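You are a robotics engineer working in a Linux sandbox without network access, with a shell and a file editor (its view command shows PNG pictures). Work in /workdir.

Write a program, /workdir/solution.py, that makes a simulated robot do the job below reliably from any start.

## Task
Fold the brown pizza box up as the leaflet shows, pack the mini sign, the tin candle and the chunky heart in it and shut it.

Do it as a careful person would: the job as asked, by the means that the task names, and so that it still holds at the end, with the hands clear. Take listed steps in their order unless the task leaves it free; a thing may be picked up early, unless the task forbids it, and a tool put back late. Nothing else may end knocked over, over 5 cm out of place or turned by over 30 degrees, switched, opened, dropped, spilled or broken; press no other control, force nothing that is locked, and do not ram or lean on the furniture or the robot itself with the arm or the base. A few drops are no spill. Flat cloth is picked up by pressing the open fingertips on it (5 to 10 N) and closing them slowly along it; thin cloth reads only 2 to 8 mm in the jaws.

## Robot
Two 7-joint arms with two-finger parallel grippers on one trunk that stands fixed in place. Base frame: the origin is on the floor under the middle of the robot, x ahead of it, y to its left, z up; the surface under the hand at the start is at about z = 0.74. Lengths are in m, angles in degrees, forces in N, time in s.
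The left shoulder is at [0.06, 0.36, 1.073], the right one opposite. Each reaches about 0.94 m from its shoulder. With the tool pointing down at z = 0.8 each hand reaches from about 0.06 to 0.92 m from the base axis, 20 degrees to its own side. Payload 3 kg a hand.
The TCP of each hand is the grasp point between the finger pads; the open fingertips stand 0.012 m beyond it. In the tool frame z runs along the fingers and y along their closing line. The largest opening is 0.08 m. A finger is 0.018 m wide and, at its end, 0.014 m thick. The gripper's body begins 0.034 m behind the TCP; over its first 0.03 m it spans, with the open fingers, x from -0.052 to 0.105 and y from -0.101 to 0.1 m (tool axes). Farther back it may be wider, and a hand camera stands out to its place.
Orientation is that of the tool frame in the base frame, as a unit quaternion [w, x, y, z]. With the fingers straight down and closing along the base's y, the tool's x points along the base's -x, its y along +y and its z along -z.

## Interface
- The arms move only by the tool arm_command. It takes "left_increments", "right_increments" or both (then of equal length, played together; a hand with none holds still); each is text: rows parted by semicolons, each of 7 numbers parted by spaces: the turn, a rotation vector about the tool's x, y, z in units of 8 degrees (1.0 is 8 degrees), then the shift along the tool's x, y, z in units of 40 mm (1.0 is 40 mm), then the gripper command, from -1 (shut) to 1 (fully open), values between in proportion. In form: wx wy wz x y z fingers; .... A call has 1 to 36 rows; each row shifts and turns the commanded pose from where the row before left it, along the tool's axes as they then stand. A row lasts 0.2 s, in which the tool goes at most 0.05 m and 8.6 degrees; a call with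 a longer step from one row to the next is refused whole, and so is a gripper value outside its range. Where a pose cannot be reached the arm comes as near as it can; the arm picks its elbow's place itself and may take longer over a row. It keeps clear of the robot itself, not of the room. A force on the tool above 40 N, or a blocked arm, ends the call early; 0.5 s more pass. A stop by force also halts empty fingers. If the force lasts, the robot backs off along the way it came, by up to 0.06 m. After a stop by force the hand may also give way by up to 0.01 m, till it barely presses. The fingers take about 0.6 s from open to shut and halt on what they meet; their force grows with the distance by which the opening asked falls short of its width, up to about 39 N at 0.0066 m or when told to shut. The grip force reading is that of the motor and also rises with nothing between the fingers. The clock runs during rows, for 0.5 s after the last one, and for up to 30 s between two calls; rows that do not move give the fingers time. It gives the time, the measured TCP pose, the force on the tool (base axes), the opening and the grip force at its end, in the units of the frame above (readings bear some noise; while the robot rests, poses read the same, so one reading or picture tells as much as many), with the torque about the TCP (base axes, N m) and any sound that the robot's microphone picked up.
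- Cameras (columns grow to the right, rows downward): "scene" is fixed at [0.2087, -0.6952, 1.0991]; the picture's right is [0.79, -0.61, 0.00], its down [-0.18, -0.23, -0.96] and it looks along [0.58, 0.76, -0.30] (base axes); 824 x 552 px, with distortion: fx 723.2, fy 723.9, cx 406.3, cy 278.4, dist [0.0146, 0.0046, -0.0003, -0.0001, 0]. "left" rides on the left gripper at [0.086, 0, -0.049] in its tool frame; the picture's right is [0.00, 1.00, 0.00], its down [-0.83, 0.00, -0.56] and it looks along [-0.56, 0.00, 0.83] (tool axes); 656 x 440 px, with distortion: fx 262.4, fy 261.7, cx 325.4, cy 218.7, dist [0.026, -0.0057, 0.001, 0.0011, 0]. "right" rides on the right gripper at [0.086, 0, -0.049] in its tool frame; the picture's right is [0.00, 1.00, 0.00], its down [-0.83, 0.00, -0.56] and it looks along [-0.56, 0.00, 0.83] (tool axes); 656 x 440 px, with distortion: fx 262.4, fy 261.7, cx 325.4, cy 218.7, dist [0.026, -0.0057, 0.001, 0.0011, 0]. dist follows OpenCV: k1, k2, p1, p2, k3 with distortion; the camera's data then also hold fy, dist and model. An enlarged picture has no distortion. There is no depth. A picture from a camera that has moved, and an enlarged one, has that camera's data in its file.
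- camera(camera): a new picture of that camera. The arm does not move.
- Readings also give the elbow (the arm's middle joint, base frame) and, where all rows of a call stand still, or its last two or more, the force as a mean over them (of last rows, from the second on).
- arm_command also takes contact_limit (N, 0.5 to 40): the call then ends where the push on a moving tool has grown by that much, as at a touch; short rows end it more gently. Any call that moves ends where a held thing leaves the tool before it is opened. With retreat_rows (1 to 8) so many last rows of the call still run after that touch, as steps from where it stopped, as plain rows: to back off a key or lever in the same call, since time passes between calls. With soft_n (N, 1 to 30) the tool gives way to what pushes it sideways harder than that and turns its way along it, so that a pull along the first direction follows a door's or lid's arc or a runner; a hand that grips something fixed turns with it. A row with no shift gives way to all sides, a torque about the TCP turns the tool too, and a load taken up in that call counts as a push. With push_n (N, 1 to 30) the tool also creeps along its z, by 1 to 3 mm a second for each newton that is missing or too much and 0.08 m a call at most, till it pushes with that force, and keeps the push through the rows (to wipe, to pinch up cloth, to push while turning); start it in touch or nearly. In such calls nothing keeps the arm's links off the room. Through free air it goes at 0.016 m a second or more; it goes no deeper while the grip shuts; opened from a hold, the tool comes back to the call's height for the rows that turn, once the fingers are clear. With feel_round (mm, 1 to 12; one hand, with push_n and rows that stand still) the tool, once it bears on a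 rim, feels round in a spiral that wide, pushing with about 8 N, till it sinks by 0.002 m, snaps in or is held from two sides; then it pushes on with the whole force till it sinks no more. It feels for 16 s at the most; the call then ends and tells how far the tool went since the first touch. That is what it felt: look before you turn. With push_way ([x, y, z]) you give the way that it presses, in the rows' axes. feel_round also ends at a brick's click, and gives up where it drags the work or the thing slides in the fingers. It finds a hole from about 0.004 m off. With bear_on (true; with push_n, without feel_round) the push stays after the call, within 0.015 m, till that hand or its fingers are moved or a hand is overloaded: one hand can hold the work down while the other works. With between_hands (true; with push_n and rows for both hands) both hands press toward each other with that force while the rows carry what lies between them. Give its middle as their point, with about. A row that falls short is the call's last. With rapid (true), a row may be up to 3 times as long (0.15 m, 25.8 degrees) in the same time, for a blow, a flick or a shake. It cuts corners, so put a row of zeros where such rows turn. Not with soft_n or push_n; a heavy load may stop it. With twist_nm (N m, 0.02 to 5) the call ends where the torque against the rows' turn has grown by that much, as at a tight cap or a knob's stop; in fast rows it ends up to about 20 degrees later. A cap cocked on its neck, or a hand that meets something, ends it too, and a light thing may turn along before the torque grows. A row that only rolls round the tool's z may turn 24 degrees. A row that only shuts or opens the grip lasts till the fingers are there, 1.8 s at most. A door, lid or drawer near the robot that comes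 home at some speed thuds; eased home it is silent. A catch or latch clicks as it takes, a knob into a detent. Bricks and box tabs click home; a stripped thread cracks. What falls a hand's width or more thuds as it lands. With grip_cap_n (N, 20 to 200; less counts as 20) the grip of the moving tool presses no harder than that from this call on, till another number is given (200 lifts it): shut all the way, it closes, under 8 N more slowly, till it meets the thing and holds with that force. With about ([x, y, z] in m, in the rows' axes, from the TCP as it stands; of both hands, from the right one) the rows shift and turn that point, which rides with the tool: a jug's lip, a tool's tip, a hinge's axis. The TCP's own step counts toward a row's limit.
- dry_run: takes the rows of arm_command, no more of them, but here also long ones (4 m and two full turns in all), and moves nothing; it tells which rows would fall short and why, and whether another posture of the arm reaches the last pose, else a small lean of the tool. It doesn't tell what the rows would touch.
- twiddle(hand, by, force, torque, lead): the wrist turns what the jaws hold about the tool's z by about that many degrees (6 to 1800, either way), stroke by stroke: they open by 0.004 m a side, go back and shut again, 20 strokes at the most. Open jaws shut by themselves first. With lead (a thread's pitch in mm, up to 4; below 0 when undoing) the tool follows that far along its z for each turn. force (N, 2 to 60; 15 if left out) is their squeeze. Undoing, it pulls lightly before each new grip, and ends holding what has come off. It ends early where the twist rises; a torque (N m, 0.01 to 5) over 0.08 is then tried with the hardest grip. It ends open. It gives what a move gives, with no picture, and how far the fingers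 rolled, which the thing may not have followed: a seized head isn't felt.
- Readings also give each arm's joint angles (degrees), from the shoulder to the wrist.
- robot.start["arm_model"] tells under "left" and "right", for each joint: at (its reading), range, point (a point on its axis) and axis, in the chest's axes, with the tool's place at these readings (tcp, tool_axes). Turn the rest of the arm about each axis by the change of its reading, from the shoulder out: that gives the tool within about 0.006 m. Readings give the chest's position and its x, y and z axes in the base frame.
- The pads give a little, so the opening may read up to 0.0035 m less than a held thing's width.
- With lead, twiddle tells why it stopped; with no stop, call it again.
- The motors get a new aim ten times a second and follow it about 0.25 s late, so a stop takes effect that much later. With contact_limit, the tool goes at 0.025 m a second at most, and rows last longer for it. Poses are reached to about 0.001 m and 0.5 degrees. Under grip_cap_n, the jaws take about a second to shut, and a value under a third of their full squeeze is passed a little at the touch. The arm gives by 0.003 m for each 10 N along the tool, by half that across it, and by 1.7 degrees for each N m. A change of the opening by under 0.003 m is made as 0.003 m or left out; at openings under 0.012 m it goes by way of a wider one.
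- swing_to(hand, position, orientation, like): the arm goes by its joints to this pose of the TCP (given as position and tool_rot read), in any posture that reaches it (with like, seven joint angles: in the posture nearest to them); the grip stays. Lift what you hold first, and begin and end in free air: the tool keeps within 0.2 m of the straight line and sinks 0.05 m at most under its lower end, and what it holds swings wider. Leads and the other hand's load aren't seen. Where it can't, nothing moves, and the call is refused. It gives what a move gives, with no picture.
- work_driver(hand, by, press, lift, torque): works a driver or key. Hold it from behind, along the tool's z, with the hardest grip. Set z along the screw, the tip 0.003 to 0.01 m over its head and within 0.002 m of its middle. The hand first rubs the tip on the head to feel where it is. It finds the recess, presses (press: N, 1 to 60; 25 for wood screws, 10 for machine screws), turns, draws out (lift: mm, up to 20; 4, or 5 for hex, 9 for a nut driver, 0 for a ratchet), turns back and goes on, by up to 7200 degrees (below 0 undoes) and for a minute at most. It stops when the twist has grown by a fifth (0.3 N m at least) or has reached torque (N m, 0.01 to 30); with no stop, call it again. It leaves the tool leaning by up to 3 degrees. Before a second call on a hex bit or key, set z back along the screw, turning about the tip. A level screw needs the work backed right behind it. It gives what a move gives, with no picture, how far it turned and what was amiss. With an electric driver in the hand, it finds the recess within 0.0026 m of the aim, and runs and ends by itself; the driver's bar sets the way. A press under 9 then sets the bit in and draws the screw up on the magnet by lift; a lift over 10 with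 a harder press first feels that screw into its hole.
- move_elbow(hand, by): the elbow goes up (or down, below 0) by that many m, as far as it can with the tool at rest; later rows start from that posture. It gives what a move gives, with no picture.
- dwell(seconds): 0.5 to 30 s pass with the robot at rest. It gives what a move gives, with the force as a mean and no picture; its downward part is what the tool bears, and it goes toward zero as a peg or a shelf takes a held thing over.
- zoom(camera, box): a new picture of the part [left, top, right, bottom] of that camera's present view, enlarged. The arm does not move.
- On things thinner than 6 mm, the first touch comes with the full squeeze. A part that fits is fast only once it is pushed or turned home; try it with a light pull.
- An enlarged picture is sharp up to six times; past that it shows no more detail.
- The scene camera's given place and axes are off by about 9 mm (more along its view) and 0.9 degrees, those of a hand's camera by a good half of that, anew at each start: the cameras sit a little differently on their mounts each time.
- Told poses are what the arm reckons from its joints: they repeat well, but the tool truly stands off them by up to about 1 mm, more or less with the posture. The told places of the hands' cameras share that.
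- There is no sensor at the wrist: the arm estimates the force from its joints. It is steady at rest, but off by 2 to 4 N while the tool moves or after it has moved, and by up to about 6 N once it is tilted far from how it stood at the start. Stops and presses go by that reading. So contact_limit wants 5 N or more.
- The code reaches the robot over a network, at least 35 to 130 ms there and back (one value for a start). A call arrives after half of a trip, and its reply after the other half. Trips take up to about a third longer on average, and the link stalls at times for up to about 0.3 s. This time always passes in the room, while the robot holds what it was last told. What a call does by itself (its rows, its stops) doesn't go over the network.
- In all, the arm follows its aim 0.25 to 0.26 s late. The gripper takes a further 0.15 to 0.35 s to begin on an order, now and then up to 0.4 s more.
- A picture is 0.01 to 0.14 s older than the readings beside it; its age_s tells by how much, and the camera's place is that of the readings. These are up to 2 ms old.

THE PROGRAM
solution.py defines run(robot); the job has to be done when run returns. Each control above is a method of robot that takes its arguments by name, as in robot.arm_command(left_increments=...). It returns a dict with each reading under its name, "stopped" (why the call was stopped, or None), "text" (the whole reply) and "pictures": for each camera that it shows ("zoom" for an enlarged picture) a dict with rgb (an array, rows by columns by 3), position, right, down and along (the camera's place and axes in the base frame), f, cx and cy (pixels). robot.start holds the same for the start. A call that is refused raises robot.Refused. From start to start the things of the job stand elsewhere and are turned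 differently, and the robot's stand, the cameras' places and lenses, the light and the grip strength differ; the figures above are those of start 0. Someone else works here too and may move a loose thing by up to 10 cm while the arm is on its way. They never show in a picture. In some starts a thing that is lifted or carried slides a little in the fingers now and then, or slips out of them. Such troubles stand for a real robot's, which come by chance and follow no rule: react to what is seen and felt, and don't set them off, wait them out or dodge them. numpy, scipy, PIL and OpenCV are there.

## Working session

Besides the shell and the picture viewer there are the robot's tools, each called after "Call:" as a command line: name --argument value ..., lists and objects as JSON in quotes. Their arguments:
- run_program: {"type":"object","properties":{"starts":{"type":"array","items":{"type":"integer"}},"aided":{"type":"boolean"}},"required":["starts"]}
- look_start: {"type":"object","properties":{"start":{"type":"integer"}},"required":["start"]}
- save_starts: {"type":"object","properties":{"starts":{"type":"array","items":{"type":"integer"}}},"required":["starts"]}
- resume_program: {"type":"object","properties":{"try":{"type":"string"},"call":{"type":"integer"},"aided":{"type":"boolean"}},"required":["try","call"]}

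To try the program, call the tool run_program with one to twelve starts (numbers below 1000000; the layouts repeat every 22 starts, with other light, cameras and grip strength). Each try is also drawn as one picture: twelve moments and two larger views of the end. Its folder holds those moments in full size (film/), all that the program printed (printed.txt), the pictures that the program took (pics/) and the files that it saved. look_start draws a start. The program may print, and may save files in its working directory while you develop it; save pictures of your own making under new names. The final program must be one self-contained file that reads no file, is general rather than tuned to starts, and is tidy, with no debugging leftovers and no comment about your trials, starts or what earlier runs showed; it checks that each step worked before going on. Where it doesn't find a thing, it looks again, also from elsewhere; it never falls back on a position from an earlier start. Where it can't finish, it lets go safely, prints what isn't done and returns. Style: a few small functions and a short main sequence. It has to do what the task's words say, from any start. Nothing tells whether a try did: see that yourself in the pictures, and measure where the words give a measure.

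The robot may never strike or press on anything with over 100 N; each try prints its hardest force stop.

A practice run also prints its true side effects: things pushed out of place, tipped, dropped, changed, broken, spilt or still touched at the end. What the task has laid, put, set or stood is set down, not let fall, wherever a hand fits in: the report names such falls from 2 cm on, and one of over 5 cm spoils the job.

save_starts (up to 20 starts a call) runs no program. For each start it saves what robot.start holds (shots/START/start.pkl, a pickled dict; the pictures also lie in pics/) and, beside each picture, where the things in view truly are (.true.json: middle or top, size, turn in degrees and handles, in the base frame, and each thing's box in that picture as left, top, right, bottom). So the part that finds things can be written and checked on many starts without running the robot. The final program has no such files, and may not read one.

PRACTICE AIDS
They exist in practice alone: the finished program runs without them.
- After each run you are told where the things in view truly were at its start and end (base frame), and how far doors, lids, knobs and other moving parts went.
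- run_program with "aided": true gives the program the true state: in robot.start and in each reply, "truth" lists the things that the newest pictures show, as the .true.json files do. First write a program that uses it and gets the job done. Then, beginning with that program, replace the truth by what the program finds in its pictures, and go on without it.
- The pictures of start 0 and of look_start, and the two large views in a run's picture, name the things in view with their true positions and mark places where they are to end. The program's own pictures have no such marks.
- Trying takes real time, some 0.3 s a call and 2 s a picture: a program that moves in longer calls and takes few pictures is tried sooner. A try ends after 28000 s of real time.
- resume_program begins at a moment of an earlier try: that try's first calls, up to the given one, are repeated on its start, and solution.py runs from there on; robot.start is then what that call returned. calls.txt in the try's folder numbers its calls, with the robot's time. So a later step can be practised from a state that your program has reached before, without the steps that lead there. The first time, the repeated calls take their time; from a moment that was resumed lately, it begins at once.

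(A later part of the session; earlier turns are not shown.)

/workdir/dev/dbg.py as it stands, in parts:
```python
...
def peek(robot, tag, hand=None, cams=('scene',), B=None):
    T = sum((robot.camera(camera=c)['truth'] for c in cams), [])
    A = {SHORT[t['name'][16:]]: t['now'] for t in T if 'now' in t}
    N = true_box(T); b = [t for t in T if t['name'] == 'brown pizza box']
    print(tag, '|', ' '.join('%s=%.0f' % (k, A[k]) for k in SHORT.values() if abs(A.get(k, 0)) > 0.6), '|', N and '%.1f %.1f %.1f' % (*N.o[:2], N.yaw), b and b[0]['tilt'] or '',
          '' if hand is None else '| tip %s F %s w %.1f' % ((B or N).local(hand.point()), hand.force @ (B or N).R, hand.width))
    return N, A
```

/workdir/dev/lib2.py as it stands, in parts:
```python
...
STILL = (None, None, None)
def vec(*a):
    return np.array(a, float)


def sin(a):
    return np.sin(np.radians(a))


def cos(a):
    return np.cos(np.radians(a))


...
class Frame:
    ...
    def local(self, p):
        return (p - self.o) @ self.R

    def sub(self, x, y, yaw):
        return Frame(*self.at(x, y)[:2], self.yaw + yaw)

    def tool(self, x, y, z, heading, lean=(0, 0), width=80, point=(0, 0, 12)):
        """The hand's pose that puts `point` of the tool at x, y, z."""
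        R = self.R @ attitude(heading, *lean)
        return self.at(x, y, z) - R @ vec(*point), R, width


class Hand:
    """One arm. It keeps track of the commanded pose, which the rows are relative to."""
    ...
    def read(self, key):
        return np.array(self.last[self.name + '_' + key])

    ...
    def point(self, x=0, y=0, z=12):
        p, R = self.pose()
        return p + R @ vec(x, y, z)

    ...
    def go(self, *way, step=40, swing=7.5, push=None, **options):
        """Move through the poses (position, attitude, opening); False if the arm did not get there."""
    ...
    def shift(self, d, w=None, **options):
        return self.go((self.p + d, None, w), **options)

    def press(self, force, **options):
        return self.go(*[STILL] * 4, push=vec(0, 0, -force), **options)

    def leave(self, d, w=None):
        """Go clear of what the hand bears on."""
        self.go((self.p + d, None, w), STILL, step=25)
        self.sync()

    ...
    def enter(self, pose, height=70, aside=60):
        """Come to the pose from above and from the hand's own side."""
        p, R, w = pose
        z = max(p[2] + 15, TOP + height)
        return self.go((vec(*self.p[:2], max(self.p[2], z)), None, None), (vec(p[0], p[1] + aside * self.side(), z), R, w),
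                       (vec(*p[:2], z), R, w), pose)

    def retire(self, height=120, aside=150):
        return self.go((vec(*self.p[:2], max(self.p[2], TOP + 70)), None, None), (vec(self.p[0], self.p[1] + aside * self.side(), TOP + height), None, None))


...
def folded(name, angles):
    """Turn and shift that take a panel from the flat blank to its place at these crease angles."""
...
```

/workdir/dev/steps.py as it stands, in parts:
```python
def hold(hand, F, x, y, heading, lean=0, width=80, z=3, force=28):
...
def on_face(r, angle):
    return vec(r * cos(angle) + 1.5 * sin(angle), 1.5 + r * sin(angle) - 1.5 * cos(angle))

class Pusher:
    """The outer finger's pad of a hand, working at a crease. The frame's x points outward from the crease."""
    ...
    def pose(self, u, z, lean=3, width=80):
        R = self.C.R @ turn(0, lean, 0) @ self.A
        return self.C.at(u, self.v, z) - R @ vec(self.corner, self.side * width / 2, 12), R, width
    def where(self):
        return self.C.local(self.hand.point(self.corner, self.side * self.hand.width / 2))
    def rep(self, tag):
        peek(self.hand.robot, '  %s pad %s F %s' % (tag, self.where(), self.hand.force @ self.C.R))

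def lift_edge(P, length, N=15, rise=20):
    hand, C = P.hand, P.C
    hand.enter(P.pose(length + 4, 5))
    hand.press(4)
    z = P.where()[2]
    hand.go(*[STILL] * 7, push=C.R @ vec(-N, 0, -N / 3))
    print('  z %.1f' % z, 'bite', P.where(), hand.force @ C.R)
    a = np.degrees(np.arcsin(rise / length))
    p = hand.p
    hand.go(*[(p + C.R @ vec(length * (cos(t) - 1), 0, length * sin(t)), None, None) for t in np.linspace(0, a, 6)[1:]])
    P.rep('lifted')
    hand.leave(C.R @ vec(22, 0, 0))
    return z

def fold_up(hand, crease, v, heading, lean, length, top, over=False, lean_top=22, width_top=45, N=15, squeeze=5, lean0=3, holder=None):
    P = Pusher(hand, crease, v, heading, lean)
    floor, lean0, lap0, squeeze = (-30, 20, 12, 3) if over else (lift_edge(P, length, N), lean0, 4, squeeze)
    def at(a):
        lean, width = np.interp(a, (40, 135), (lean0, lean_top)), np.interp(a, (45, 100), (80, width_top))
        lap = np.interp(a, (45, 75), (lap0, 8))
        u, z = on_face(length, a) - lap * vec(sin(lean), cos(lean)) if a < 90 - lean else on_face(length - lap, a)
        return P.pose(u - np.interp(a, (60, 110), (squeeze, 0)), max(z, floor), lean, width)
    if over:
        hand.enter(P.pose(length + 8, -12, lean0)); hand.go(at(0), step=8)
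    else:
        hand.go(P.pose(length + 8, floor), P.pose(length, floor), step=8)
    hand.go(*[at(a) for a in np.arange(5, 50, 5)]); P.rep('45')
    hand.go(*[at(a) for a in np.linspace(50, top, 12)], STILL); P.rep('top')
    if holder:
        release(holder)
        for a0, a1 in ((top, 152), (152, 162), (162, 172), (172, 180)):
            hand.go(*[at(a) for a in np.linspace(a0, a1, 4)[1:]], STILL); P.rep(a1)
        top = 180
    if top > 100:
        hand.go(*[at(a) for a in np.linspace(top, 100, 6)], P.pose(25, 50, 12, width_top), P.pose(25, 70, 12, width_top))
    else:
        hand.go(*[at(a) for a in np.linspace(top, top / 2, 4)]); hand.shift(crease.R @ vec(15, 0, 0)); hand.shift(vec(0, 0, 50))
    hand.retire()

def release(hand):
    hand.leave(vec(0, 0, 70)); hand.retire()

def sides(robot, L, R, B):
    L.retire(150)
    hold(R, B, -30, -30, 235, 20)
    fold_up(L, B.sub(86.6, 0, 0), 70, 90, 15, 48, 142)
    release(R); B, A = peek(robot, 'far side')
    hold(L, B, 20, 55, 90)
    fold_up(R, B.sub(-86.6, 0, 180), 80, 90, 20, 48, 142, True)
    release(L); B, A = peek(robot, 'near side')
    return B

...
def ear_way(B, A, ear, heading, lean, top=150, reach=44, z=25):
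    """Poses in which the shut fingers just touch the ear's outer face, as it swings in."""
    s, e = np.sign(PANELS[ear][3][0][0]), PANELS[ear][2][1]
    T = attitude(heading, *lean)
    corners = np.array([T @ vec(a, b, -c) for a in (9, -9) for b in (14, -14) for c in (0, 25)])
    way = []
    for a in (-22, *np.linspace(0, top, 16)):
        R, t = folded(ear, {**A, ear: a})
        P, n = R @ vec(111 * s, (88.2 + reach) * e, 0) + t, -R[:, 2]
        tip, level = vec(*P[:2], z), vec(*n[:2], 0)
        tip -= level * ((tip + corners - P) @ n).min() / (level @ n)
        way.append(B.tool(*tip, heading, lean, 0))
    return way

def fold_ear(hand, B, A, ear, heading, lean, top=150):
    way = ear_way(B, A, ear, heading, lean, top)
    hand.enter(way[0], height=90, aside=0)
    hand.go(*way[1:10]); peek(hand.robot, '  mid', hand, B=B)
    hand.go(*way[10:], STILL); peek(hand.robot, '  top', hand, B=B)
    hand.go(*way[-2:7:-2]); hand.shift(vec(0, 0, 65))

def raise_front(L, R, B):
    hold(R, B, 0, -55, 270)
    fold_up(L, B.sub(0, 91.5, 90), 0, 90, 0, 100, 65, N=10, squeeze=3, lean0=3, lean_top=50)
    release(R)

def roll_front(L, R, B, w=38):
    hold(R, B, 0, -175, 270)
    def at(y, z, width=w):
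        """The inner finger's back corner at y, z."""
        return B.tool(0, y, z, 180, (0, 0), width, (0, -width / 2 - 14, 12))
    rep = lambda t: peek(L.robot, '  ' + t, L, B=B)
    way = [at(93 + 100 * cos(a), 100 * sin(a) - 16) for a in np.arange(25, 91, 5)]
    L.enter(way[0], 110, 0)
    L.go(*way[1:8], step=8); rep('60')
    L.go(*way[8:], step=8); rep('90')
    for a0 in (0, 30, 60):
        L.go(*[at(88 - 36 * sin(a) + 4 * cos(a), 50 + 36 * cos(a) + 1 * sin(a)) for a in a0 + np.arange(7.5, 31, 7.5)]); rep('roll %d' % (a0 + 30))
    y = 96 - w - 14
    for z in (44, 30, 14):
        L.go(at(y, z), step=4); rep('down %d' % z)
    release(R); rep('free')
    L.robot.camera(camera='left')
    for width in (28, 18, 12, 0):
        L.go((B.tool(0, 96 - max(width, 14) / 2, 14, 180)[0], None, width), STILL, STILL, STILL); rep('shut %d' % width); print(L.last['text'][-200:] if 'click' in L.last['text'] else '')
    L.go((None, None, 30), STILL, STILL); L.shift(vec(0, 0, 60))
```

Call:
resume_program --try "044_start6" --call 42 --aided true

```text
start 6: the program ran to its end; ended at 96 s after 24 calls; force stops 0; side effects: none; picture: runs/050_start6/film.png
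truly, at the start (base frame, m): brown pizza box middle [0.574, 0.095, 0.741], turned -177.0 degrees; mini sign middle [0.618, -0.327, 0.751], turned -92.0 degrees; brown pizza box inside top [0.574, 0.094, 0.743], turned -177.0 degrees; tin candle middle [0.844, -0.317, 0.756], turned -105.0 degrees; chunky heart middle [0.659, 0.348, 0.75], turned 83.0 degrees; brown pizza box front wall middle [0.567, 0.211, 0.741], turned to -0.0 degrees (shut 90.0, open 0.0); brown pizza box wall top middle [0.566, 0.238, 0.741], turned to -0.0 degrees (shut 90.0, open 0.0); brown pizza box inner wall middle [0.564, 0.265, 0.741], turned to 0.0 degrees (shut 90.0, open 0.0); brown pizza box left front ear middle [0.678, 0.219, 0.741], turned to -0.0 degrees (shut 90.0, open 0.0); brown pizza box left side middle [0.684, 0.102, 0.741], turned to 0.0 degrees (shut 90.0, open 0.0); brown pizza box right front ear middle [0.457, 0.206, 0.741], turned to -0.0 degrees (shut 90.0, open 0.0); brown pizza box right lid wing middle [0.486, -0.139, 0.741], turned to 0.0 degrees (shut 90.0, open 0.0); brown pizza box right side middle [0.463, 0.089, 0.741], turned to -0.0 degrees (shut 90.0, open 0.0); brown pizza box lid flap middle [0.593, -0.236, 0.741], turned to 0.0 degrees (shut 90.0, open 0.0); brown pizza box lid middle [0.587, -0.131, 0.741], turned to 0.0 degrees (shut 90.0, open 0.0); brown pizza box back wall middle [0.58, -0.02, 0.741], turned to -0.0 degrees (shut 90.0, open 0.0)
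truly, at the end (base frame, m): brown pizza box middle [0.563, 0.103, 0.741], turned -179.0 degrees; mini sign middle [0.618, -0.327, 0.751], turned -92.0 degrees; brown pizza box inside top [0.563, 0.101, 0.743], turned -179.0 degrees; tin candle middle [0.844, -0.317, 0.756], turned -105.0 degrees; chunky heart middle [0.659, 0.348, 0.75], turned 83.0 degrees; brown pizza box right lid wing middle [0.466, -0.129, 0.742], turned to 0.6 degrees (shut 90.0, open 0.0); brown pizza box inner wall middle [0.56, 0.273, 0.742], turned to -0.0 degrees (shut 90.0, open 0.0); brown pizza box wall top middle [0.56, 0.246, 0.742], turned to -0.0 degrees (shut 90.0, open 0.0); brown pizza box right back ear middle [0.468, -0.013, 0.765], turned to -20.2 degrees (shut 90.0, open 0.0); brown pizza box front wall middle [0.561, 0.218, 0.742], turned to 0.0 degrees (shut 90.0, open 0.0); brown pizza box left front ear middle [0.656, 0.222, 0.764], turned to -1.2 degrees (shut 90.0, open 0.0); brown pizza box lid middle [0.566, -0.124, 0.742], turned to -0.0 degrees (shut 90.0, open 0.0); brown pizza box right front ear middle [0.464, 0.217, 0.765], turned to -20.0 degrees (shut 90.0, open 0.0); brown pizza box back wall middle [0.565, -0.013, 0.742], turned to 0.0 degrees (shut 90.0, open 0.0); brown pizza box lid flap middle [0.568, -0.23, 0.742], turned to 0.2 degrees (shut 90.0, open 0.0); brown pizza box left lid wing middle [0.667, -0.125, 0.742], turned to 0.3 degrees (shut 90.0, open 0.0)
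truly, parts that move: brown pizza box front wall turns from 90 (shut) to 0 (open) degrees: -0 at the start, -0 to 0.1 on the way, 0 at the end; brown pizza box wall top turns from 90 (shut) to 0 (open) degrees: -0 at the start, -0 to -0 on the way, -0 at the end; brown pizza box inner wall turns from 90 (shut) to 0 (open) degrees: 0 at the start, 0 to 0 on the way, -0 at the end; brown pizza box left front ear turns from 90 (shut) to 0 (open) degrees: -0 at the start, -1.2 to -0 on the way, -1.2 at the end; brown pizza box left side turns from 90 (shut) to 0 (open) degrees: 0 at the start, 0 to 70.1 on the way, 70 at the end; brown pizza box right front ear turns from 90 (shut) to 0 (open) degrees: -0 at the start, -40.4 to -0 on the way, -20 at the end; brown pizza box right lid wing turns from 90 (shut) to 0 (open) degrees: 0 at the start, 0 to 0.6 on the way, 0.6 at the end; brown pizza box right side turns from 90 (shut) to 0 (open) degrees: -0 at the start, -0 to 153 on the way, 88.1 at the end
start | fFE=-1 fBE=-1 | 552.3 102.0 -0.3  
  hold [20.3 55.2  3.4] [-1.2  0.6 28.6]
  45 pad [30.8 81.  21.7] F [ 5.8  2.1 -2.5] | fS=70 nS=43 fFE=-1 | 552.8 101.8 0.0  
  top pad [-28.8  79.8  30.4] F [ 3.7 -2.4  5.9] | fS=70 nS=134 fFE=-1 fBE=-1 | 553.4 101.6 0.3  
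  152 pad [-33.4  79.5  27.6] F [ 3.6  0.2 11.4] | fS=70 nS=140 fFE=-1 nFE=-6 fBE=-1 nBE=-6 | 555.6 102.0 0.5  
  162 pad [-35.9  79.5  24.7] F [ 7.7  0.8 18.1] | fS=70 nS=145 fFE=-1 nFE=-16 fBE=-1 nBE=-16 | 556.2 102.4 0.5  
  172 pad [-38.3  79.1  22.4] F [ 9.2  1.  27.2] | fS=70 nS=149 fFE=-1 nFE=-27 fBE=-1 nBE=-27 | 556.6 102.4 0.3  
  180 pad [-39.8  78.9  20.1] F [ 8.   2.  33.9] | fS=70 nS=153 fFE=-1 nFE=-40 fBE=-1 nBE=-41 | 556.8 102.6 0.5  
near side | fFE=-1 nFE=-20 nBE=-20 | 562.7 102.7 0.9
```

```bash
cd /workdir; python3 - <<'E'
s=open('/workdir/dev/steps.py').read()
a=s.index('    if holder:'); b=s.index('    if top > 100:')
s=s[:a]+'''    if crush:
        hand.go(*[STILL] * 8, push=crease.R @ vec(-0.35, 0, -0.94) * crush); P.rep('crush')
        hand.leave(crease.R @ vec(8, 0, 18)); top = 125
'''+s[b:]
s=s.replace("holder=None","crush=0").replace("70, 90, 15, 48, 142)","70, 90, 15, 48, 148, crush=28)").replace("80, 90, 20, 48, 142, True)","80, 90, 20, 48, 148, True, crush=28)")
s+='''
def front_ears(robot, L, R, B):
    A={'fS':84,'nS':84}
    hold(R,B,0,-175,270)
    for ear in ('fFE','nFE'):
        fold_ear(L,B,A,ear,90,(0,15)); B,_=peek(robot,ear)
    L.retire(); release(R); return B
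'''
s=s.replace("for a in (-22, *np.linspace(0, top, 16)):","for a in (-45, *np.linspace(-10, top, 17)):")
open('/workdir/dev/steps.py','w').write(s)
E
sed -n 18,22p runs/044_start6/calls.txt
dev/mk <<'E'
def run(robot):
    L,R=Hand(robot,'left'),Hand(robot,'right')
    B,A=peek(robot,'start')
    B=sides(robot,L,R,B)
    B=front_ears(robot,L,R,B)
    raise_front(L,R,B); B,A=peek(robot,'raised')
    roll_front(L,R,B); peek(robot,'end',cams=('left','scene'))
E
```

```text
18 29.3 s arm_command
19 30.7 s arm_command
20 31.9 s arm_command
21 33.1 s arm_command
22 33.2 s camera
```

Call:
resume_program --try "044_start6" --call 22 --aided true

```text
start 6: the program ran to its end; ended at 196 s after 120 calls; force stops 7, the hardest at 50 N; side effects: none; picture: runs/051_start6/film.png
truly, at the start (base frame, m): brown pizza box middle [0.574, 0.095, 0.741], turned -177.0 degrees; mini sign middle [0.618, -0.327, 0.751], turned -92.0 degrees; brown pizza box inside top [0.574, 0.094, 0.743], turned -177.0 degrees; tin candle middle [0.844, -0.317, 0.756], turned -105.0 degrees; chunky heart middle [0.659, 0.348, 0.75], turned 83.0 degrees; brown pizza box front wall middle [0.567, 0.211, 0.741], turned to -0.0 degrees (shut 90.0, open 0.0); brown pizza box wall top middle [0.566, 0.238, 0.741], turned to -0.0 degrees (shut 90.0, open 0.0); brown pizza box inner wall middle [0.564, 0.265, 0.741], turned to 0.0 degrees (shut 90.0, open 0.0); brown pizza box left front ear middle [0.678, 0.219, 0.741], turned to -0.0 degrees (shut 90.0, open 0.0); brown pizza box left side middle [0.684, 0.102, 0.741], turned to 0.0 degrees (shut 90.0, open 0.0); brown pizza box right front ear middle [0.457, 0.206, 0.741], turned to -0.0 degrees (shut 90.0, open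 0.0); brown pizza box right lid wing middle [0.486, -0.139, 0.741], turned to 0.0 degrees (shut 90.0, open 0.0); brown pizza box right side middle [0.463, 0.089, 0.741], turned to -0.0 degrees (shut 90.0, open 0.0); brown pizza box lid flap middle [0.593, -0.236, 0.741], turned to 0.0 degrees (shut 90.0, open 0.0); brown pizza box lid middle [0.587, -0.131, 0.741], turned to 0.0 degrees (shut 90.0, open 0.0); brown pizza box back wall middle [0.58, -0.02, 0.741], turned to -0.0 degrees (shut 90.0, open 0.0)
truly, at the end (base frame, m): brown pizza box middle [0.559, 0.069, 0.742], turned -180.0 degrees; mini sign middle [0.619, -0.329, 0.751], turned -92.0 degrees; brown pizza box inside top [0.559, 0.068, 0.743], turned -180.0 degrees; tin candle middle [0.844, -0.317, 0.756], turned -105.0 degrees; chunky heart middle [0.659, 0.348, 0.75], turned 83.0 degrees; brown pizza box inner wall middle [0.559, 0.181, 0.811], turned to 1.5 degrees (shut 90.0, open 0.0); brown pizza box wall top middle [0.559, 0.187, 0.785], turned to 45.4 degrees (shut 90.0, open 0.0); brown pizza box front wall middle [0.559, 0.175, 0.762], turned to 55.9 degrees (shut 90.0, open 0.0); brown pizza box right front ear middle [0.498, 0.161, 0.769], turned to 82.6 degrees (shut 90.0, open 0.0); brown pizza box lid flap middle [0.559, -0.263, 0.742], turned to 0.2 degrees (shut 90.0, open 0.0); brown pizza box lid middle [0.559, -0.157, 0.741], turned to 0.0 degrees (shut 90.0, open 0.0); brown pizza box left front ear middle [0.669, 0.187, 0.744], turned to 0.8 degrees (shut 90.0, open 0.0); brown pizza box right lid wing middle [0.458, -0.16, 0.742], turned to 0.5 degrees (shut 90.0, open 0.0); brown pizza box left lid wing middle [0.659, -0.16, 0.742], turned to 0.3 degrees (shut 90.0, open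 0.0); brown pizza box right side middle [0.469, 0.069, 0.765], turned to 82.5 degrees (shut 90.0, open 0.0); brown pizza box left side middle [0.669, 0.07, 0.743], turned to 4.5 degrees (shut 90.0, open 0.0)
truly, parts that move: brown pizza box front wall turns from 90 (shut) to 0 (open) degrees: -0 at the start, -0 to 100.3 on the way, 55.9 at the end; brown pizza box wall top turns from 90 (shut) to 0 (open) degrees: -0 at the start, -0 to 85.2 on the way, 45.4 at the end; brown pizza box inner wall turns from 90 (shut) to 0 (open) degrees: 0 at the start, 0 to 13 on the way, 1.5 at the end; brown pizza box left front ear turns from 90 (shut) to 0 (open) degrees: -0 at the start, -0 to 0.8 on the way, 0.8 at the end; brown pizza box left side turns from 90 (shut) to 0 (open) degrees: 0 at the start, 0 to 19.1 on the way, 4.5 at the end; brown pizza box right front ear turns from 90 (shut) to 0 (open) degrees: -0 at the start, -70.2 to 148.3 on the way, 82.6 at the end; brown pizza box right lid wing turns from 90 (shut) to 0 (open) degrees: 0 at the start, 0 to 0.6 on the way, 0.5 at the end; brown pizza box right side turns from 90 (shut) to 0 (open) degrees: -0 at the start, -0 to 158.7 on the way, 82.5 at the end
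T=8 IW=1 | 552.0 99.7 0.0  
  hold [  -0.3 -174.9    2.7] [-1.1 -0.9 27.2]
  60 | nFE=77 nBE=-32 FW=52 WT=14 IW=6 | 552.3 99.7 0.3  | tip [  0.9 175.2  70.2] F [ 2.2  2.5 -1.3] w 38.3
  90 | nFE=88 nBE=-32 FW=83 WT=14 IW=6 | 552.3 99.7 0.3  | tip [  1.7 124.8  83.6] F [1.1 2.  0.4] w 38.3
  roll 30 | nFE=115 nBE=-32 FW=95 WT=16 IW=7 | 552.3 99.7 0.3  | tip [  1.3 106.   81.2] F [ 1.1  3.5 -0.9] w 38.3
  roll 60 | nFE=138 nBE=-32 FW=100 WT=34 IW=13 | 552.3 99.7 0.3  | tip [ 1.5 90.  70. ] F [ 1.6 -0.9  4.1] w 38.5
  roll 90 | nFE=138 nBE=-32 FW=100 WT=56 IW=13 | 552.3 99.7 0.3  | tip [ 1.7 83.  56.6] F [-5.3  3.1 15.8] w 38.3
   STOP left stopped in row 3 (left hand): the force on the tool passed its limit at 41 N (the readings are from after the 
  down 44 | nFE=140 nBE=-32 FW=100 WT=60 IW=10 | 553.0 98.0 0.0  | tip [ 2.7 80.  56.9] F [-0.4  0.9  3.8] w 38.5
   STOP left stopped in row 6 (left hand): the force on the tool passed its limit at 44 N (the readings are from after the 
  down 30 | nS=76 nFE=138 nBE=-32 FW=98 WT=62 IW=10 | 554.1 96.0 0.0  | tip [ 4.6 77.4 56.8] F [ 2.6 -0.5  3.2] w 38.5
   STOP left stopped in row 6 (left hand): the force on the tool passed its limit at 50 N (the readings are from after the 
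  down 14 | nS=77 nFE=134 nBE=-32 FW=97 WT=64 IW=9 | 555.6 95.2 -0.2  | tip [ 4.7 76.7 54.5] F [-1.2  0.8  0.6] w 38.2
  free | fS=4 nS=78 nFE=135 FW=97 WT=65 IW=10 | 555.7 94.9 -0.1  | tip [ 4.7 76.7 54.5] F [-1.2  0.8  0.6] w 38.2
   STOP left stopped in row 2 (left hand): the force on the tool passed its limit at 49 N (the readings are from after the 
  shut 28 | fS=4 nS=81 nFE=127 FW=93 WT=71 IW=10 | 557.3 87.1 0.1  | tip [ 8.  70.7 54.6] F [ 1.4 -1.6  2.4] w 38.5

   STOP left stopped in row 3 (left hand): the force on the tool passed its limit at 42 N (the readings are from after the 
  shut 18 | fS=4 nS=87 nFE=106 FW=88 WT=83 IW=5 | 557.7 97.1 -0.1  | tip [ 8.5 75.1 53.4] F [-1.  -0.9  5.4] w 18.2

   STOP left stopped in row 3 (left hand): the force on the tool passed its limit at 44 N (the readings are from after the 
  shut 12 | fS=4 nS=88 nFE=94 FW=87 WT=85 IW=5 | 558.5 96.9 -0.1  | tip [ 8.9 77.1 53. ] F [-0.7  0.   4.8] w 16.9

   STOP left stopped in row 2 (left hand): the force on the tool passed its limit at 40 N (the readings are from after the 
  shut 0 | fS=4 nS=88 fFE=1 nFE=92 FW=91 WT=80 IW=4 | 559.6 92.6 -0.3  | tip [ 9.9 78.7 52.9] F [0.5 0.3 3. ] w 4.0

end | fS=4 nS=82 fFE=1 nFE=83 FW=56 WT=45 IW=2 | 558.8 69.4 0.2
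```

```bash
cd /workdir; head -32 runs/051_start6/printed.txt; sed -n 23,40p runs/051_start6/calls.txt | tr '\n' ';'
```

```text
start |  | 553.4 99.2 -1.5  
  hold [-29.5 -30.3   6. ] [-4.3 -1.7 28.7]
  z 0.9 bite [47.6 71.1  1.1] [14.2 -1.4  5. ]
  lifted pad [42.3 73.9 16.4] F [14.7  3.1 -2.4] | fS=19 | 551.4 100.6 -0.3  
  45 pad [29.9 70.4 28.9] F [ 1.2 -0.7 -1.1] | fS=4 | 551.4 100.6 -0.3  
  top pad [-33.3  69.9  23. ] F [1.7 0.4 1. ] | fS=4 | 551.4 100.6 -0.3  
  crush pad [-38.6  69.7   5. ] F [ 1.2 -0.9 28.2] | fS=4 | 551.4 100.6 -0.3  
far side |  | 550.7 100.3 -0.3  
  hold [20.9 55.   3.4] [-1.9  2.3 28.6]
  45 pad [30.6 80.8 22. ] F [ 8.5  1.  -1.9] | fS=4 nS=42 | 551.8 99.8 0.0  
  top pad [-31.5  79.5  28. ] F [6.2 0.4 8.9] | fS=4 nS=140 nFE=-9 nBE=-9 | 552.4 99.4 0.3  
  crush pad [-38.9  79.5  16.8] F [ 4.  -0.3 15.1] | fS=4 nS=159 nFE=-70 nBE=-69 | 552.4 99.4 0.3  
near side | nFE=-32 nBE=-32 | 552.3 99.3 0.3  
  hold [  -0.4 -175.2    2.9] [-2.1 -2.3 28.2]
  mid | fS=4 nBE=-32 | 552.4 99.4 0.3  | tip [ 52.3 116.1  25.7] F [ 1.5  1.5 -2.8] w 0.0
  top | fS=4 nBE=-32 | 552.4 99.6 0.3  | tip [50.4 59.  25.5] F [0.1 0.5 0. ] w 0.0
fFE | nBE=-32 | 552.3 99.7 0.3  
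  mid | nS=86 nFE=68 nBE=-32 | 552.4 99.6 0.3  | tip [-54.  117.2  25. ] F [-0.3  0.6 -2.8] w 0.0
  top | nS=80 nFE=148 nBE=-32 | 552.4 99.6 0.3  | tip [-52.   59.4  26.1] F [ 2.1  0.1 -1. ] w 0.0
nFE | nS=78 nFE=77 nBE=-32 | 552.4 99.6 0.3  
  hold [  0.4 -55.2   2.9] [-4.2 -4.1 28.3]
  z 1.2 bite [101.4   0.1   1. ] [6.6 0.9 8.6]
  lifted pad [99.  -0.2 18.1] F [ 9.9  0.  -1.4] | fS=4 nS=78 nFE=77 nBE=-32 FW=5 WT=5 IW=5 | 552.4 99.8 0.2  
  45 pad [69.8 -1.3 68.1] F [ 3.6 -1.3 -0.4] | fS=4 nS=78 nFE=77 nBE=-32 FW=28 WT=21 IW=13 | 552.4 99.6 0.3  
  top pad [38.7 -0.8 85.2] F [ 1.6 -0.7 -2.7] | fS=4 nS=77 nFE=78 nBE=-32 FW=55 WT=17 IW=8 | 552.4 99.6 0.3  
raised | nFE=77 nBE=-32 FW=25 WT=8 IW=1 | 552.0 99.7 0.0  
  hold [  -0.3 -174.9    2.7] [-1.1 -0.9 27.2]
  60 | nFE=77 nBE=-32 FW=52 WT=14 IW=6 | 552.3 99.7 0.3  | tip [  0.9 175.2  70.2] F [ 2.2  2.5 -1.3] w 38.3
  90 | nFE=88 nBE=-32 FW=83 WT=14 IW=6 | 552.3 99.7 0.3  | tip [  1.7 124.8  83.6] F [1.1 2.  0.4] w 38.3
  roll 30 | nFE=115 nBE=-32 FW=95 WT=16 IW=7 | 552.3 99.7 0.3  | tip [  1.3 106.   81.2] F [ 1.1  3.5 -0.9] w 38.3
  roll 60 | nFE=138 nBE=-32 FW=100 WT=34 IW=13 | 552.3 99.7 0.3  | tip [ 1.5 90.  70. ] F [ 1.6 -0.9  4.1] w 38.5
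  roll 90 | nFE=138 nBE=-32 FW=100 WT=56 IW=13 | 552.3 99.7 0.3  | tip [ 1.7 83.  56.6] F [-5.3  3.1 15.8] w 38.3
23 33.4 s camera;24 35.2 s arm_command;25 38.4 s arm_command;26 39.8 s arm_command;27 41.2 s arm_command;28 45.2 s arm_command;29 46.6 s arm_command;30 48.6 s arm_command;31 50.2 s arm_command;32 50.4 s camera;33 51.4 s arm_command;34 53.4 s arm_command;35 55.8 s arm_command;36 55.9 s camera;37 59.1 s arm_command;38 59.2 s camera;39 61.4 s arm_command;40 61.5 s camera;
```

```bash
cd /workdir; python3 - <<'E'
s=open('/workdir/dev/steps.py').read()
a=s.index('def lift_edge'); b=s.index('def release')
s=s[:a]+'''def bite(P, length, N):
    """Set the pad against the panel's edge, its tip on the table, and push. Gives the tip's height."""
    hand = P.hand
    hand.go(P.pose(length + 4, 5))
    hand.press(4)
    z = P.where()[2]
    hand.go(*[STILL] * 7, push=P.C.R @ vec(-N, 0, -N / 3))
    print('  bite', P.where(), hand.force @ P.C.R)
    return z

def lift_edge(P, length, N=15, rise=20):
    hand, C = P.hand, P.C
    hand.enter(P.pose(length + 4, 5))
    bite(P, length, N)
    a = np.degrees(np.arcsin(rise / length))
    p = hand.p
    hand.go(*[(p + C.R @ vec(length * (cos(t) - 1), 0, length * sin(t)), None, None) for t in np.linspace(0, a, 6)[1:]])
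    P.rep('lifted')
    hand.leave(C.R @ vec(22, 0, 0))

def fold_up(hand, crease, v, heading, lean, length, top, over=False, lean_top=22, width_top=45, N=15):
    P = Pusher(hand, crease, v, heading, lean)
    lean0, lap0, squeeze = (20, 12, (3, 0)) if over else (3, 4, (0, -N / 3))
    def at(a):
        lean, width = np.interp(a, (40, 135), (lean0, lean_top)), np.interp(a, (45, 100), (80, width_top))
        lap = np.interp(a, (35, 70), (lap0, 8))
        u, z = on_face(length, a) - lap * vec(sin(lean), cos(lean)) if a < 90 - lean else on_face(length - lap, a)
        p, R, w = P.pose(u - np.interp(a, (35, 90), squeeze), z, lean, width)
        return p + offset, R, w
    offset = 0
    if over:
        hand.enter(P.pose(length + 8, -12, lean0)); hand.go(at(0), step=8)
    else:
        lift_edge(P, length, N)
        bite(P, length, N)
        offset = hand.p - at(4)[0]
    hand.go(*[at(a) for a in np.arange(8, 50, 5)]); P.rep('45')
    hand.go(*[at(a) for a in np.linspace(53, top, 14)], STILL); P.rep('top')
    hand.go(*[at(a) for a in np.linspace(top, 100, 5)])
    hand.leave(crease.R @ vec(25, 0, 25))
    hand.retire()

'''+s[b:]
s=s.replace("70, 90, 15, 48, 148, crush=28)","70, 90, 15, 48, 160)").replace("80, 90, 20, 48, 148, True, crush=28)","80, 90, 20, 48, 160, True)")
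a=s.index('def raise_front'); b=s.index('def front_ears')
s=s[:a]+'''def raise_front(L, R, B):
    hold(R, B, 0, -55, 270)
    lift_edge(Pusher(L, B.sub(0, 91.5, 90), 0, 90, 0), 100, 12, 45)
    release(R)

def roll_front(L, R, B, w=38):
    hold(R, B, 0, -175, 270)
    def at(y, z, width=w):
        """The inner finger's back corner at y, z."""
        return B.tool(0, y, z, 180, (0, 0), width, (0, -width / 2 - 14, 12))
    def curl(wall, kink, lap=8):
        inner = min(12, kink / 3)
        R, t = folded('IW', {'FW': wall, 'WT': kink - inner, 'IW': inner})
        _, y, z = R @ vec(0, 191.5, 0) + t - vec(0, 0, lap) if wall + kink < 90 else R @ vec(0, 191.5 - lap, 0) + t
        return at(y, z)
    rep = lambda t: peek(L.robot, '  ' + str(t), L, B=B)
    L.enter(at(198, 14), 70, 0); rep('start')
    for stage in ((10,12),(18,25),(24,45),(28,65),(35,80),(60,78),(84,75),(86,92)):
        L.go(curl(*stage), step=4); rep(stage)
    y = B.local(L.point(0, -w / 2 - 14))[1]
    for y, z in ((y+1, 44), (y+3, 36), (96 - w - 14, 26), (96 - w - 14, 14)):
        if not L.go(at(y, z), step=3): return rep('stop')
        rep('down %d' % z)
    release(R); rep('free')
    L.robot.camera(camera='left')
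    for width in (28, 18, 12, 0):
        L.go((B.tool(0, 96 - max(width, 14) / 2, 14, 180)[0], None, width), STILL, STILL, STILL); rep('shut %d' % width); print(L.last['text'][-200:] if 'click' in L.last['text'] else '')
    L.go((None, None, 30), STILL, STILL); L.shift(vec(0, 0, 60))

'''+s[b:]
open('/workdir/dev/steps.py','w').write(s)
E
dev/mk <<'E'
def run(robot):
    L,R=Hand(robot,'left'),Hand(robot,'right')
    B,A=peek(robot,'start')
    B=sides(robot,L,R,B)
    B=front_ears(robot,L,R,B)
    raise_front(L,R,B); B,A=peek(robot,'raised')
    roll_front(L,R,B); peek(robot,'end',cams=('left','scene'))
E
```

```text
(no output)
```

Call:
resume_program --try "044_start6" --call 22 --aided true

```text
start 6: the program ran to its end; ended at 191 s after 120 calls; force stops 0; side effects: none; picture: runs/052_start6/film.png
truly, at the start (base frame, m): brown pizza box middle [0.574, 0.095, 0.741], turned -177.0 degrees; mini sign middle [0.618, -0.327, 0.751], turned -92.0 degrees; brown pizza box inside top [0.574, 0.094, 0.743], turned -177.0 degrees; tin candle middle [0.844, -0.317, 0.756], turned -105.0 degrees; chunky heart middle [0.659, 0.348, 0.75], turned 83.0 degrees; brown pizza box front wall middle [0.567, 0.211, 0.741], turned to -0.0 degrees (shut 90.0, open 0.0); brown pizza box wall top middle [0.566, 0.238, 0.741], turned to -0.0 degrees (shut 90.0, open 0.0); brown pizza box inner wall middle [0.564, 0.265, 0.741], turned to 0.0 degrees (shut 90.0, open 0.0); brown pizza box left front ear middle [0.678, 0.219, 0.741], turned to -0.0 degrees (shut 90.0, open 0.0); brown pizza box left side middle [0.684, 0.102, 0.741], turned to 0.0 degrees (shut 90.0, open 0.0); brown pizza box right front ear middle [0.457, 0.206, 0.741],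 turned to -0.0 degrees (shut 90.0, open 0.0); brown pizza box right lid wing middle [0.486, -0.139, 0.741], turned to 0.0 degrees (shut 90.0, open 0.0); brown pizza box right side middle [0.463, 0.089, 0.741], turned to -0.0 degrees (shut 90.0, open 0.0); brown pizza box lid flap middle [0.593, -0.236, 0.741], turned to 0.0 degrees (shut 90.0, open 0.0); brown pizza box lid middle [0.587, -0.131, 0.741], turned to 0.0 degrees (shut 90.0, open 0.0); brown pizza box back wall middle [0.58, -0.02, 0.741], turned to -0.0 degrees (shut 90.0, open 0.0)
truly, at the end (base frame, m): brown pizza box middle [0.551, 0.1, 0.742], turned -179.0 degrees; mini sign middle [0.618, -0.327, 0.751], turned -92.0 degrees; brown pizza box inside top [0.551, 0.099, 0.743], turned -179.0 degrees; tin candle middle [0.844, -0.317, 0.756], turned -105.0 degrees; chunky heart middle [0.659, 0.348, 0.75], turned 83.0 degrees; brown pizza box right front ear middle [0.484, 0.195, 0.773], turned to 75.7 degrees (shut 90.0, open 0.0); brown pizza box left front ear middle [0.616, 0.197, 0.773], turned to 74.9 degrees (shut 90.0, open 0.0); brown pizza box front wall middle [0.55, 0.216, 0.742], turned to 0.8 degrees (shut 90.0, open 0.0); brown pizza box wall top middle [0.549, 0.244, 0.742], turned to -0.1 degrees (shut 90.0, open 0.0); brown pizza box inner wall middle [0.549, 0.271, 0.743], turned to 0.0 degrees (shut 90.0, open 0.0); brown pizza box lid flap middle [0.555, -0.232, 0.742], turned to 0.2 degrees (shut 90.0, open 0.0); brown pizza box right side middle [0.458, 0.099, 0.765], turned to 73.2 degrees (shut 90.0, open 0.0); brown pizza box left side middle [0.645, 0.102, 0.765], turned to 73.5 degrees (shut 90.0, open 0.0); brown pizza box lid middle [0.554, -0.126, 0.741], turned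 to 0.1 degrees (shut 90.0, open 0.0); brown pizza box right lid wing middle [0.453, -0.13, 0.742], turned to 0.5 degrees (shut 90.0, open 0.0); brown pizza box left lid wing middle [0.655, -0.128, 0.742], turned to 0.3 degrees (shut 90.0, open 0.0)
truly, parts that move: brown pizza box front wall turns from 90 (shut) to 0 (open) degrees: -0 at the start, -0 to 12.2 on the way, 0.8 at the end; brown pizza box wall top turns from 90 (shut) to 0 (open) degrees: -0 at the start, -0.1 to 13.8 on the way, -0.1 at the end; brown pizza box inner wall turns from 90 (shut) to 0 (open) degrees: 0 at the start, 0 to 12.8 on the way, 0 at the end; brown pizza box left front ear turns from 90 (shut) to 0 (open) degrees: -0 at the start, -26 to 145.6 on the way, 74.9 at the end; brown pizza box left side turns from 90 (shut) to 0 (open) degrees: 0 at the start, 0 to 146.7 on the way, 73.5 at the end; brown pizza box right front ear turns from 90 (shut) to 0 (open) degrees: -0 at the start, -10.6 to 146.6 on the way, 75.7 at the end; brown pizza box right lid wing turns from 90 (shut) to 0 (open) degrees: 0 at the start, 0 to 0.6 on the way, 0.5 at the end; brown pizza box right side turns from 90 (shut) to 0 (open) degrees: -0 at the start, -0 to 146.3 on the way, 73.2 at the end
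1.0 100.3 0.6  
  hold [  0.5 -55.1   2.9] [-3.5 -3.8 28.8]
  bite [100.8  -0.7   1.2] [10.8  1.2  6.4]
  lifted pad [89.4 -0.5 43.2] F [ 7.7 -1.7 -0.4] | fS=74 nS=73 fFE=75 nFE=76 fBE=-13 nBE=-10 FW=12 WT=14 IW=13 | 551.2 100.6 0.8  
raised | fFE=75 nFE=76 fBE=-13 nBE=-10 FW=1 | 551.0 100.3 0.6  
  hold [  -0.8 -175.6    3. ] [-3.7 -1.8 27.1]
  start | fFE=75 nFE=76 fBE=-13 nBE=-10 FW=1 | 551.0 100.3 0.6  | tip [ -0.8 231.3  14.5] F [ 0.8 -0.1  0.2] w 38.2
  (10, 12) | fFE=75 nFE=76 fBE=-13 nBE=-10 FW=1 | 551.0 100.3 0.6  | tip [ -0.3 220.9  19.6] F [ 1.8 -0.9 -3.3] w 38.2
  (18, 25) | fFE=75 nFE=76 fBE=-13 nBE=-10 FW=1 | 551.0 100.7 0.6  | tip [  0.1 209.4  42.1] F [ 0.6 -0.1 -2.2] w 38.2
  (24, 45) | fFE=75 nFE=76 fBE=-13 nBE=-10 FW=1 | 551.0 100.7 0.6  | tip [  0.1 189.6  60.8] F [ 0.4  0.3 -2.3] w 38.2
  (28, 65) | fFE=75 nFE=76 fBE=-13 nBE=-10 FW=1 | 551.0 100.7 0.6  | tip [ -0.5 167.5  68.5] F [ 1.8  0.1 -1.6] w 38.2
  (35, 80) | fFE=75 nFE=76 fBE=-13 nBE=-10 FW=1 | 551.0 100.7 0.6  | tip [ -0.3 148.1  69.7] F [ 0.7  1.1 -1.7] w 38.2
  (60, 78) | fFE=75 nFE=76 fBE=-13 nBE=-10 FW=1 | 551.0 100.7 0.6  | tip [  0.2 117.8  75.1] F [1.1 1.2 0. ] w 38.2
  (84, 75) | fFE=75 nFE=76 fBE=-13 nBE=-10 FW=1 | 551.0 100.7 0.6  | tip [-0.  89.5 68. ] F [ 1.1  0.4 -0.8] w 38.2
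  (86, 92) | fFE=75 nFE=76 fBE=-13 nBE=-10 FW=1 | 551.0 100.7 0.6  | tip [ 0.2 83.8 54.2] F [ 0.8  0.4 -0.2] w 38.2
  down 44 | nS=73 fFE=75 nFE=76 fBE=-13 nBE=-10 FW=1 | 551.1 100.5 0.7  | tip [-0.5 83.8 44.3] F [ 1.  -0.4  0.3] w 38.2
  down 36 | nS=73 fFE=75 nFE=76 fBE=-13 nBE=-10 FW=1 | 551.1 100.5 0.7  | tip [-0.5 86.4 36.1] F [ 0.3 -1.1  0.3] w 38.2
  down 26 | nS=73 fFE=75 nFE=76 fBE=-13 nBE=-10 FW=1 | 551.1 100.5 0.7  | tip [-0.6 76.4 25.4] F [ 0.8 -0.5 -1.1] w 38.2
  down 14 | nS=73 fFE=75 nFE=76 fBE=-13 nBE=-10 FW=1 | 551.1 100.5 0.7  | tip [-0.6 76.6 13.8] F [ 0.4 -0.  -1. ] w 38.2
  free | fS=74 nS=73 fFE=75 nFE=76 FW=1 | 551.2 100.4 0.8  | tip [-0.6 76.6 13.8] F [ 0.4 -0.  -1. ] w 38.2
  shut 28 | fS=74 nS=73 fFE=75 nFE=76 FW=1 | 551.4 100.4 0.9  | tip [-0.9 81.5 14.7] F [ 1.5 -1.2 -2.6] w 28.1

  shut 18 | fS=74 nS=73 fFE=75 nFE=76 FW=1 | 551.4 100.4 0.9  | tip [-0.4 86.2 14.4] F [ 1.5 -2.2 -1.2] w 18.2

  shut 12 | fS=74 nS=73 fFE=75 nFE=76 FW=1 | 551.4 100.4 0.9  | tip [-1.2 88.3 14.7] F [ 1.7 -2.7 -1.7] w 12.1

  shut 0 | fS=74 nS=73 fFE=75 nFE=76 FW=1 | 551.4 100.4 0.9  | tip [-1.2 88.3 14.7] F [ 1.7 -2.8 -1.7] w 0.0

end | fS=74 nS=73 fFE=75 nFE=76 FW=1 | 551.4 100.4 0.9
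```

```bash
cd /workdir; head -22 runs/052_start6/printed.txt
```

```text
start |  | 553.4 99.2 -1.5  
  hold [-30.  -29.8   5.9] [-2.8  0.2 28.2]
  bite [48.1 70.9  0.9] [14.5 -1.   4.4]
  lifted pad [42.2 74.2 16.2] F [15.5  4.3 -4.4] | fS=19 | 551.4 100.6 -0.3  
  bite [45.1 71.   1. ] [12.4 -1.7  7.3]
  45 pad [31.7 73.4 29.8] F [13.3  1.8  0.7] | fS=41 | 550.4 101.6 0.3  
  top pad [-34.2  70.1  22.5] F [ 8.9 -2.4 20.2] | fS=147 fFE=-26 fBE=-26 | 550.4 101.6 0.3  
far side | fS=76 fFE=-13 fBE=-13 | 549.6 101.1 0.4  
  hold [20.1 54.9  3.4] [-0.2  3.6 27.5]
  45 pad [30.5 80.5 24.2] F [ 5.5 -1.3 -3.6] | fS=76 nS=44 fFE=-13 fBE=-13 | 550.8 100.6 0.5  
  top pad [-34.8  79.5  24.6] F [ 7.6  2.1 15.4] | fS=76 nS=146 fFE=-13 fBE=-13 nBE=-25 | 551.2 100.4 0.8  
near side | fS=76 fFE=-13 fBE=-13 nBE=-11 | 550.9 100.5 0.7  
  hold [  -0.1 -175.1    2.9] [-3.8 -0.7 26.6]
  mid | fS=86 fFE=69 fBE=-13 nBE=-11 | 551.1 100.5 0.7  | tip [ 53.3 116.8  24.9] F [ 2.1  0.9 -0.4] w 0.0
  top | fS=75 fFE=146 fBE=-13 nBE=-11 | 551.1 100.5 0.7  | tip [51.7 59.1 25.1] F [-0.1  0.4  0.5] w 0.0
fFE | fS=74 fFE=75 fBE=-13 nBE=-11 | 551.1 100.5 0.7  
  mid | fFE=75 nFE=68 fBE=-13 nBE=-11 | 551.0 100.3 0.6  | tip [-52.8 117.3  25.1] F [ 0.1 -0.2 -2.1] w 0.0
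  top | nS=75 fFE=75 nFE=147 fBE=-13 nBE=-11 | 551.1 100.3 0.7  | tip [-51.7  58.5  25.3] F [ 2.2  0.5 -0.9] w 0.0
nFE | fFE=75 nFE=76 fBE=-13 nBE=-11 | 551.0 100.3 0.6  
  hold [  0.5 -55.1   2.9] [-3.5 -3.8 28.8]
  bite [100.8  -0.7   1.2] [10.8  1.2  6.4]
  lifted pad [89.4 -0.5 43.2] F [ 7.7 -1.7 -0.4] | fS=74 nS=73 fFE=75 nFE=76 fBE=-13 nBE=-10 FW=12 WT=14 IW=13 | 551.2 100.6 0.8  
```

```bash
cd /workdir; python3 - <<'E'
s=open('/workdir/dev/steps.py').read()
a=s.index('def raise_front'); b=s.index('def roll_front')
s=s[:a]+'''def strip_point(wall, kink, r=191.5):
    """Where a point of the inner wall's outer face is, with the strip raised by `wall` and bent by `kink`."""
    inner = min(14, kink / 2)
    R, t = folded('IW', {'FW': wall, 'WT': kink - inner, 'IW': inner})
    return R @ vec(0, r, 0) + t

def raise_front(L, R, B):
    hold(R, B, 0, -55, 270)
    P = Pusher(L, B.sub(0, 91.5, 90), 0, 90, 0)
    L.enter(P.pose(104, 5)); bite(P, 100, 13)
    p = L.p - B.R @ strip_point(0, 0)
    for stage in ((5, 8), (10, 22), (16, 34), (22, 48), (26, 62)):
        L.go((p + B.R @ strip_point(*stage), None, None), step=4); P.rep(stage)
    L.go((p + B.R @ strip_point(18, 40), None, None), step=8); L.leave(B.R @ vec(0, 30, 0))
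    release(R)

'''+s[b:]
a=s.index('    def curl'); b=s.index("    rep = lambda t")
s=s[:a]+'''    def curl(wall, kink, lap=10):
        return at(*(strip_point(wall, kink) - vec(0, 0, lap) if wall + kink < 90 else strip_point(wall, kink, 191.5 - lap))[1:])
'''+s[b:]
s=s.replace("L.enter(at(198, 14), 70, 0)","L.enter(at(194, 20), 70, 0)").replace("((10,12),(18,25),(24,45)","((14,30),(24,45)")
open('/workdir/dev/steps.py','w').write(s)
E
grep -n camera runs/052_start6/calls.txt | sed -n 12,24p | tr '\n' ';'
dev/mk <<'E'
def run(robot):
    L,R=Hand(robot,'left'),Hand(robot,'right')
    B,A=peek(robot,'start')
    raise_front(L,R,B); B,A=peek(robot,'raised')
    roll_front(L,R,B); peek(robot,'end',cams=('left','scene'))
E
sed -n 80,95p runs/052_start6/calls.txt | tr '\n' ';'
```

```text
62:62 95.5 s camera;68:68 106.2 s camera;70:70 108.8 s camera;73:73 111.5 s camera;76:76 116.5 s camera;78:78 119.0 s camera;81:81 121.7 s camera;93:93 142.4 s camera;97:97 147.3 s camera;102:102 154.8 s camera;104:104 156.1 s camera;106:106 158.3 s camera;108:108 160.4 s camera;80 121.6 s arm_command;81 121.7 s camera;82 123.3 s arm_command;83 124.9 s arm_command;84 126.5 s arm_command;85 129.4 s arm_command;86 130.8 s arm_command;87 132.2 s arm_command;88 136.5 s arm_command;89 137.3 s arm_command;90 138.7 s arm_command;91 140.7 s arm_command;92 142.3 s arm_command;93 142.4 s camera;94 143.4 s arm_command;95 144.8 s arm_command;
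```

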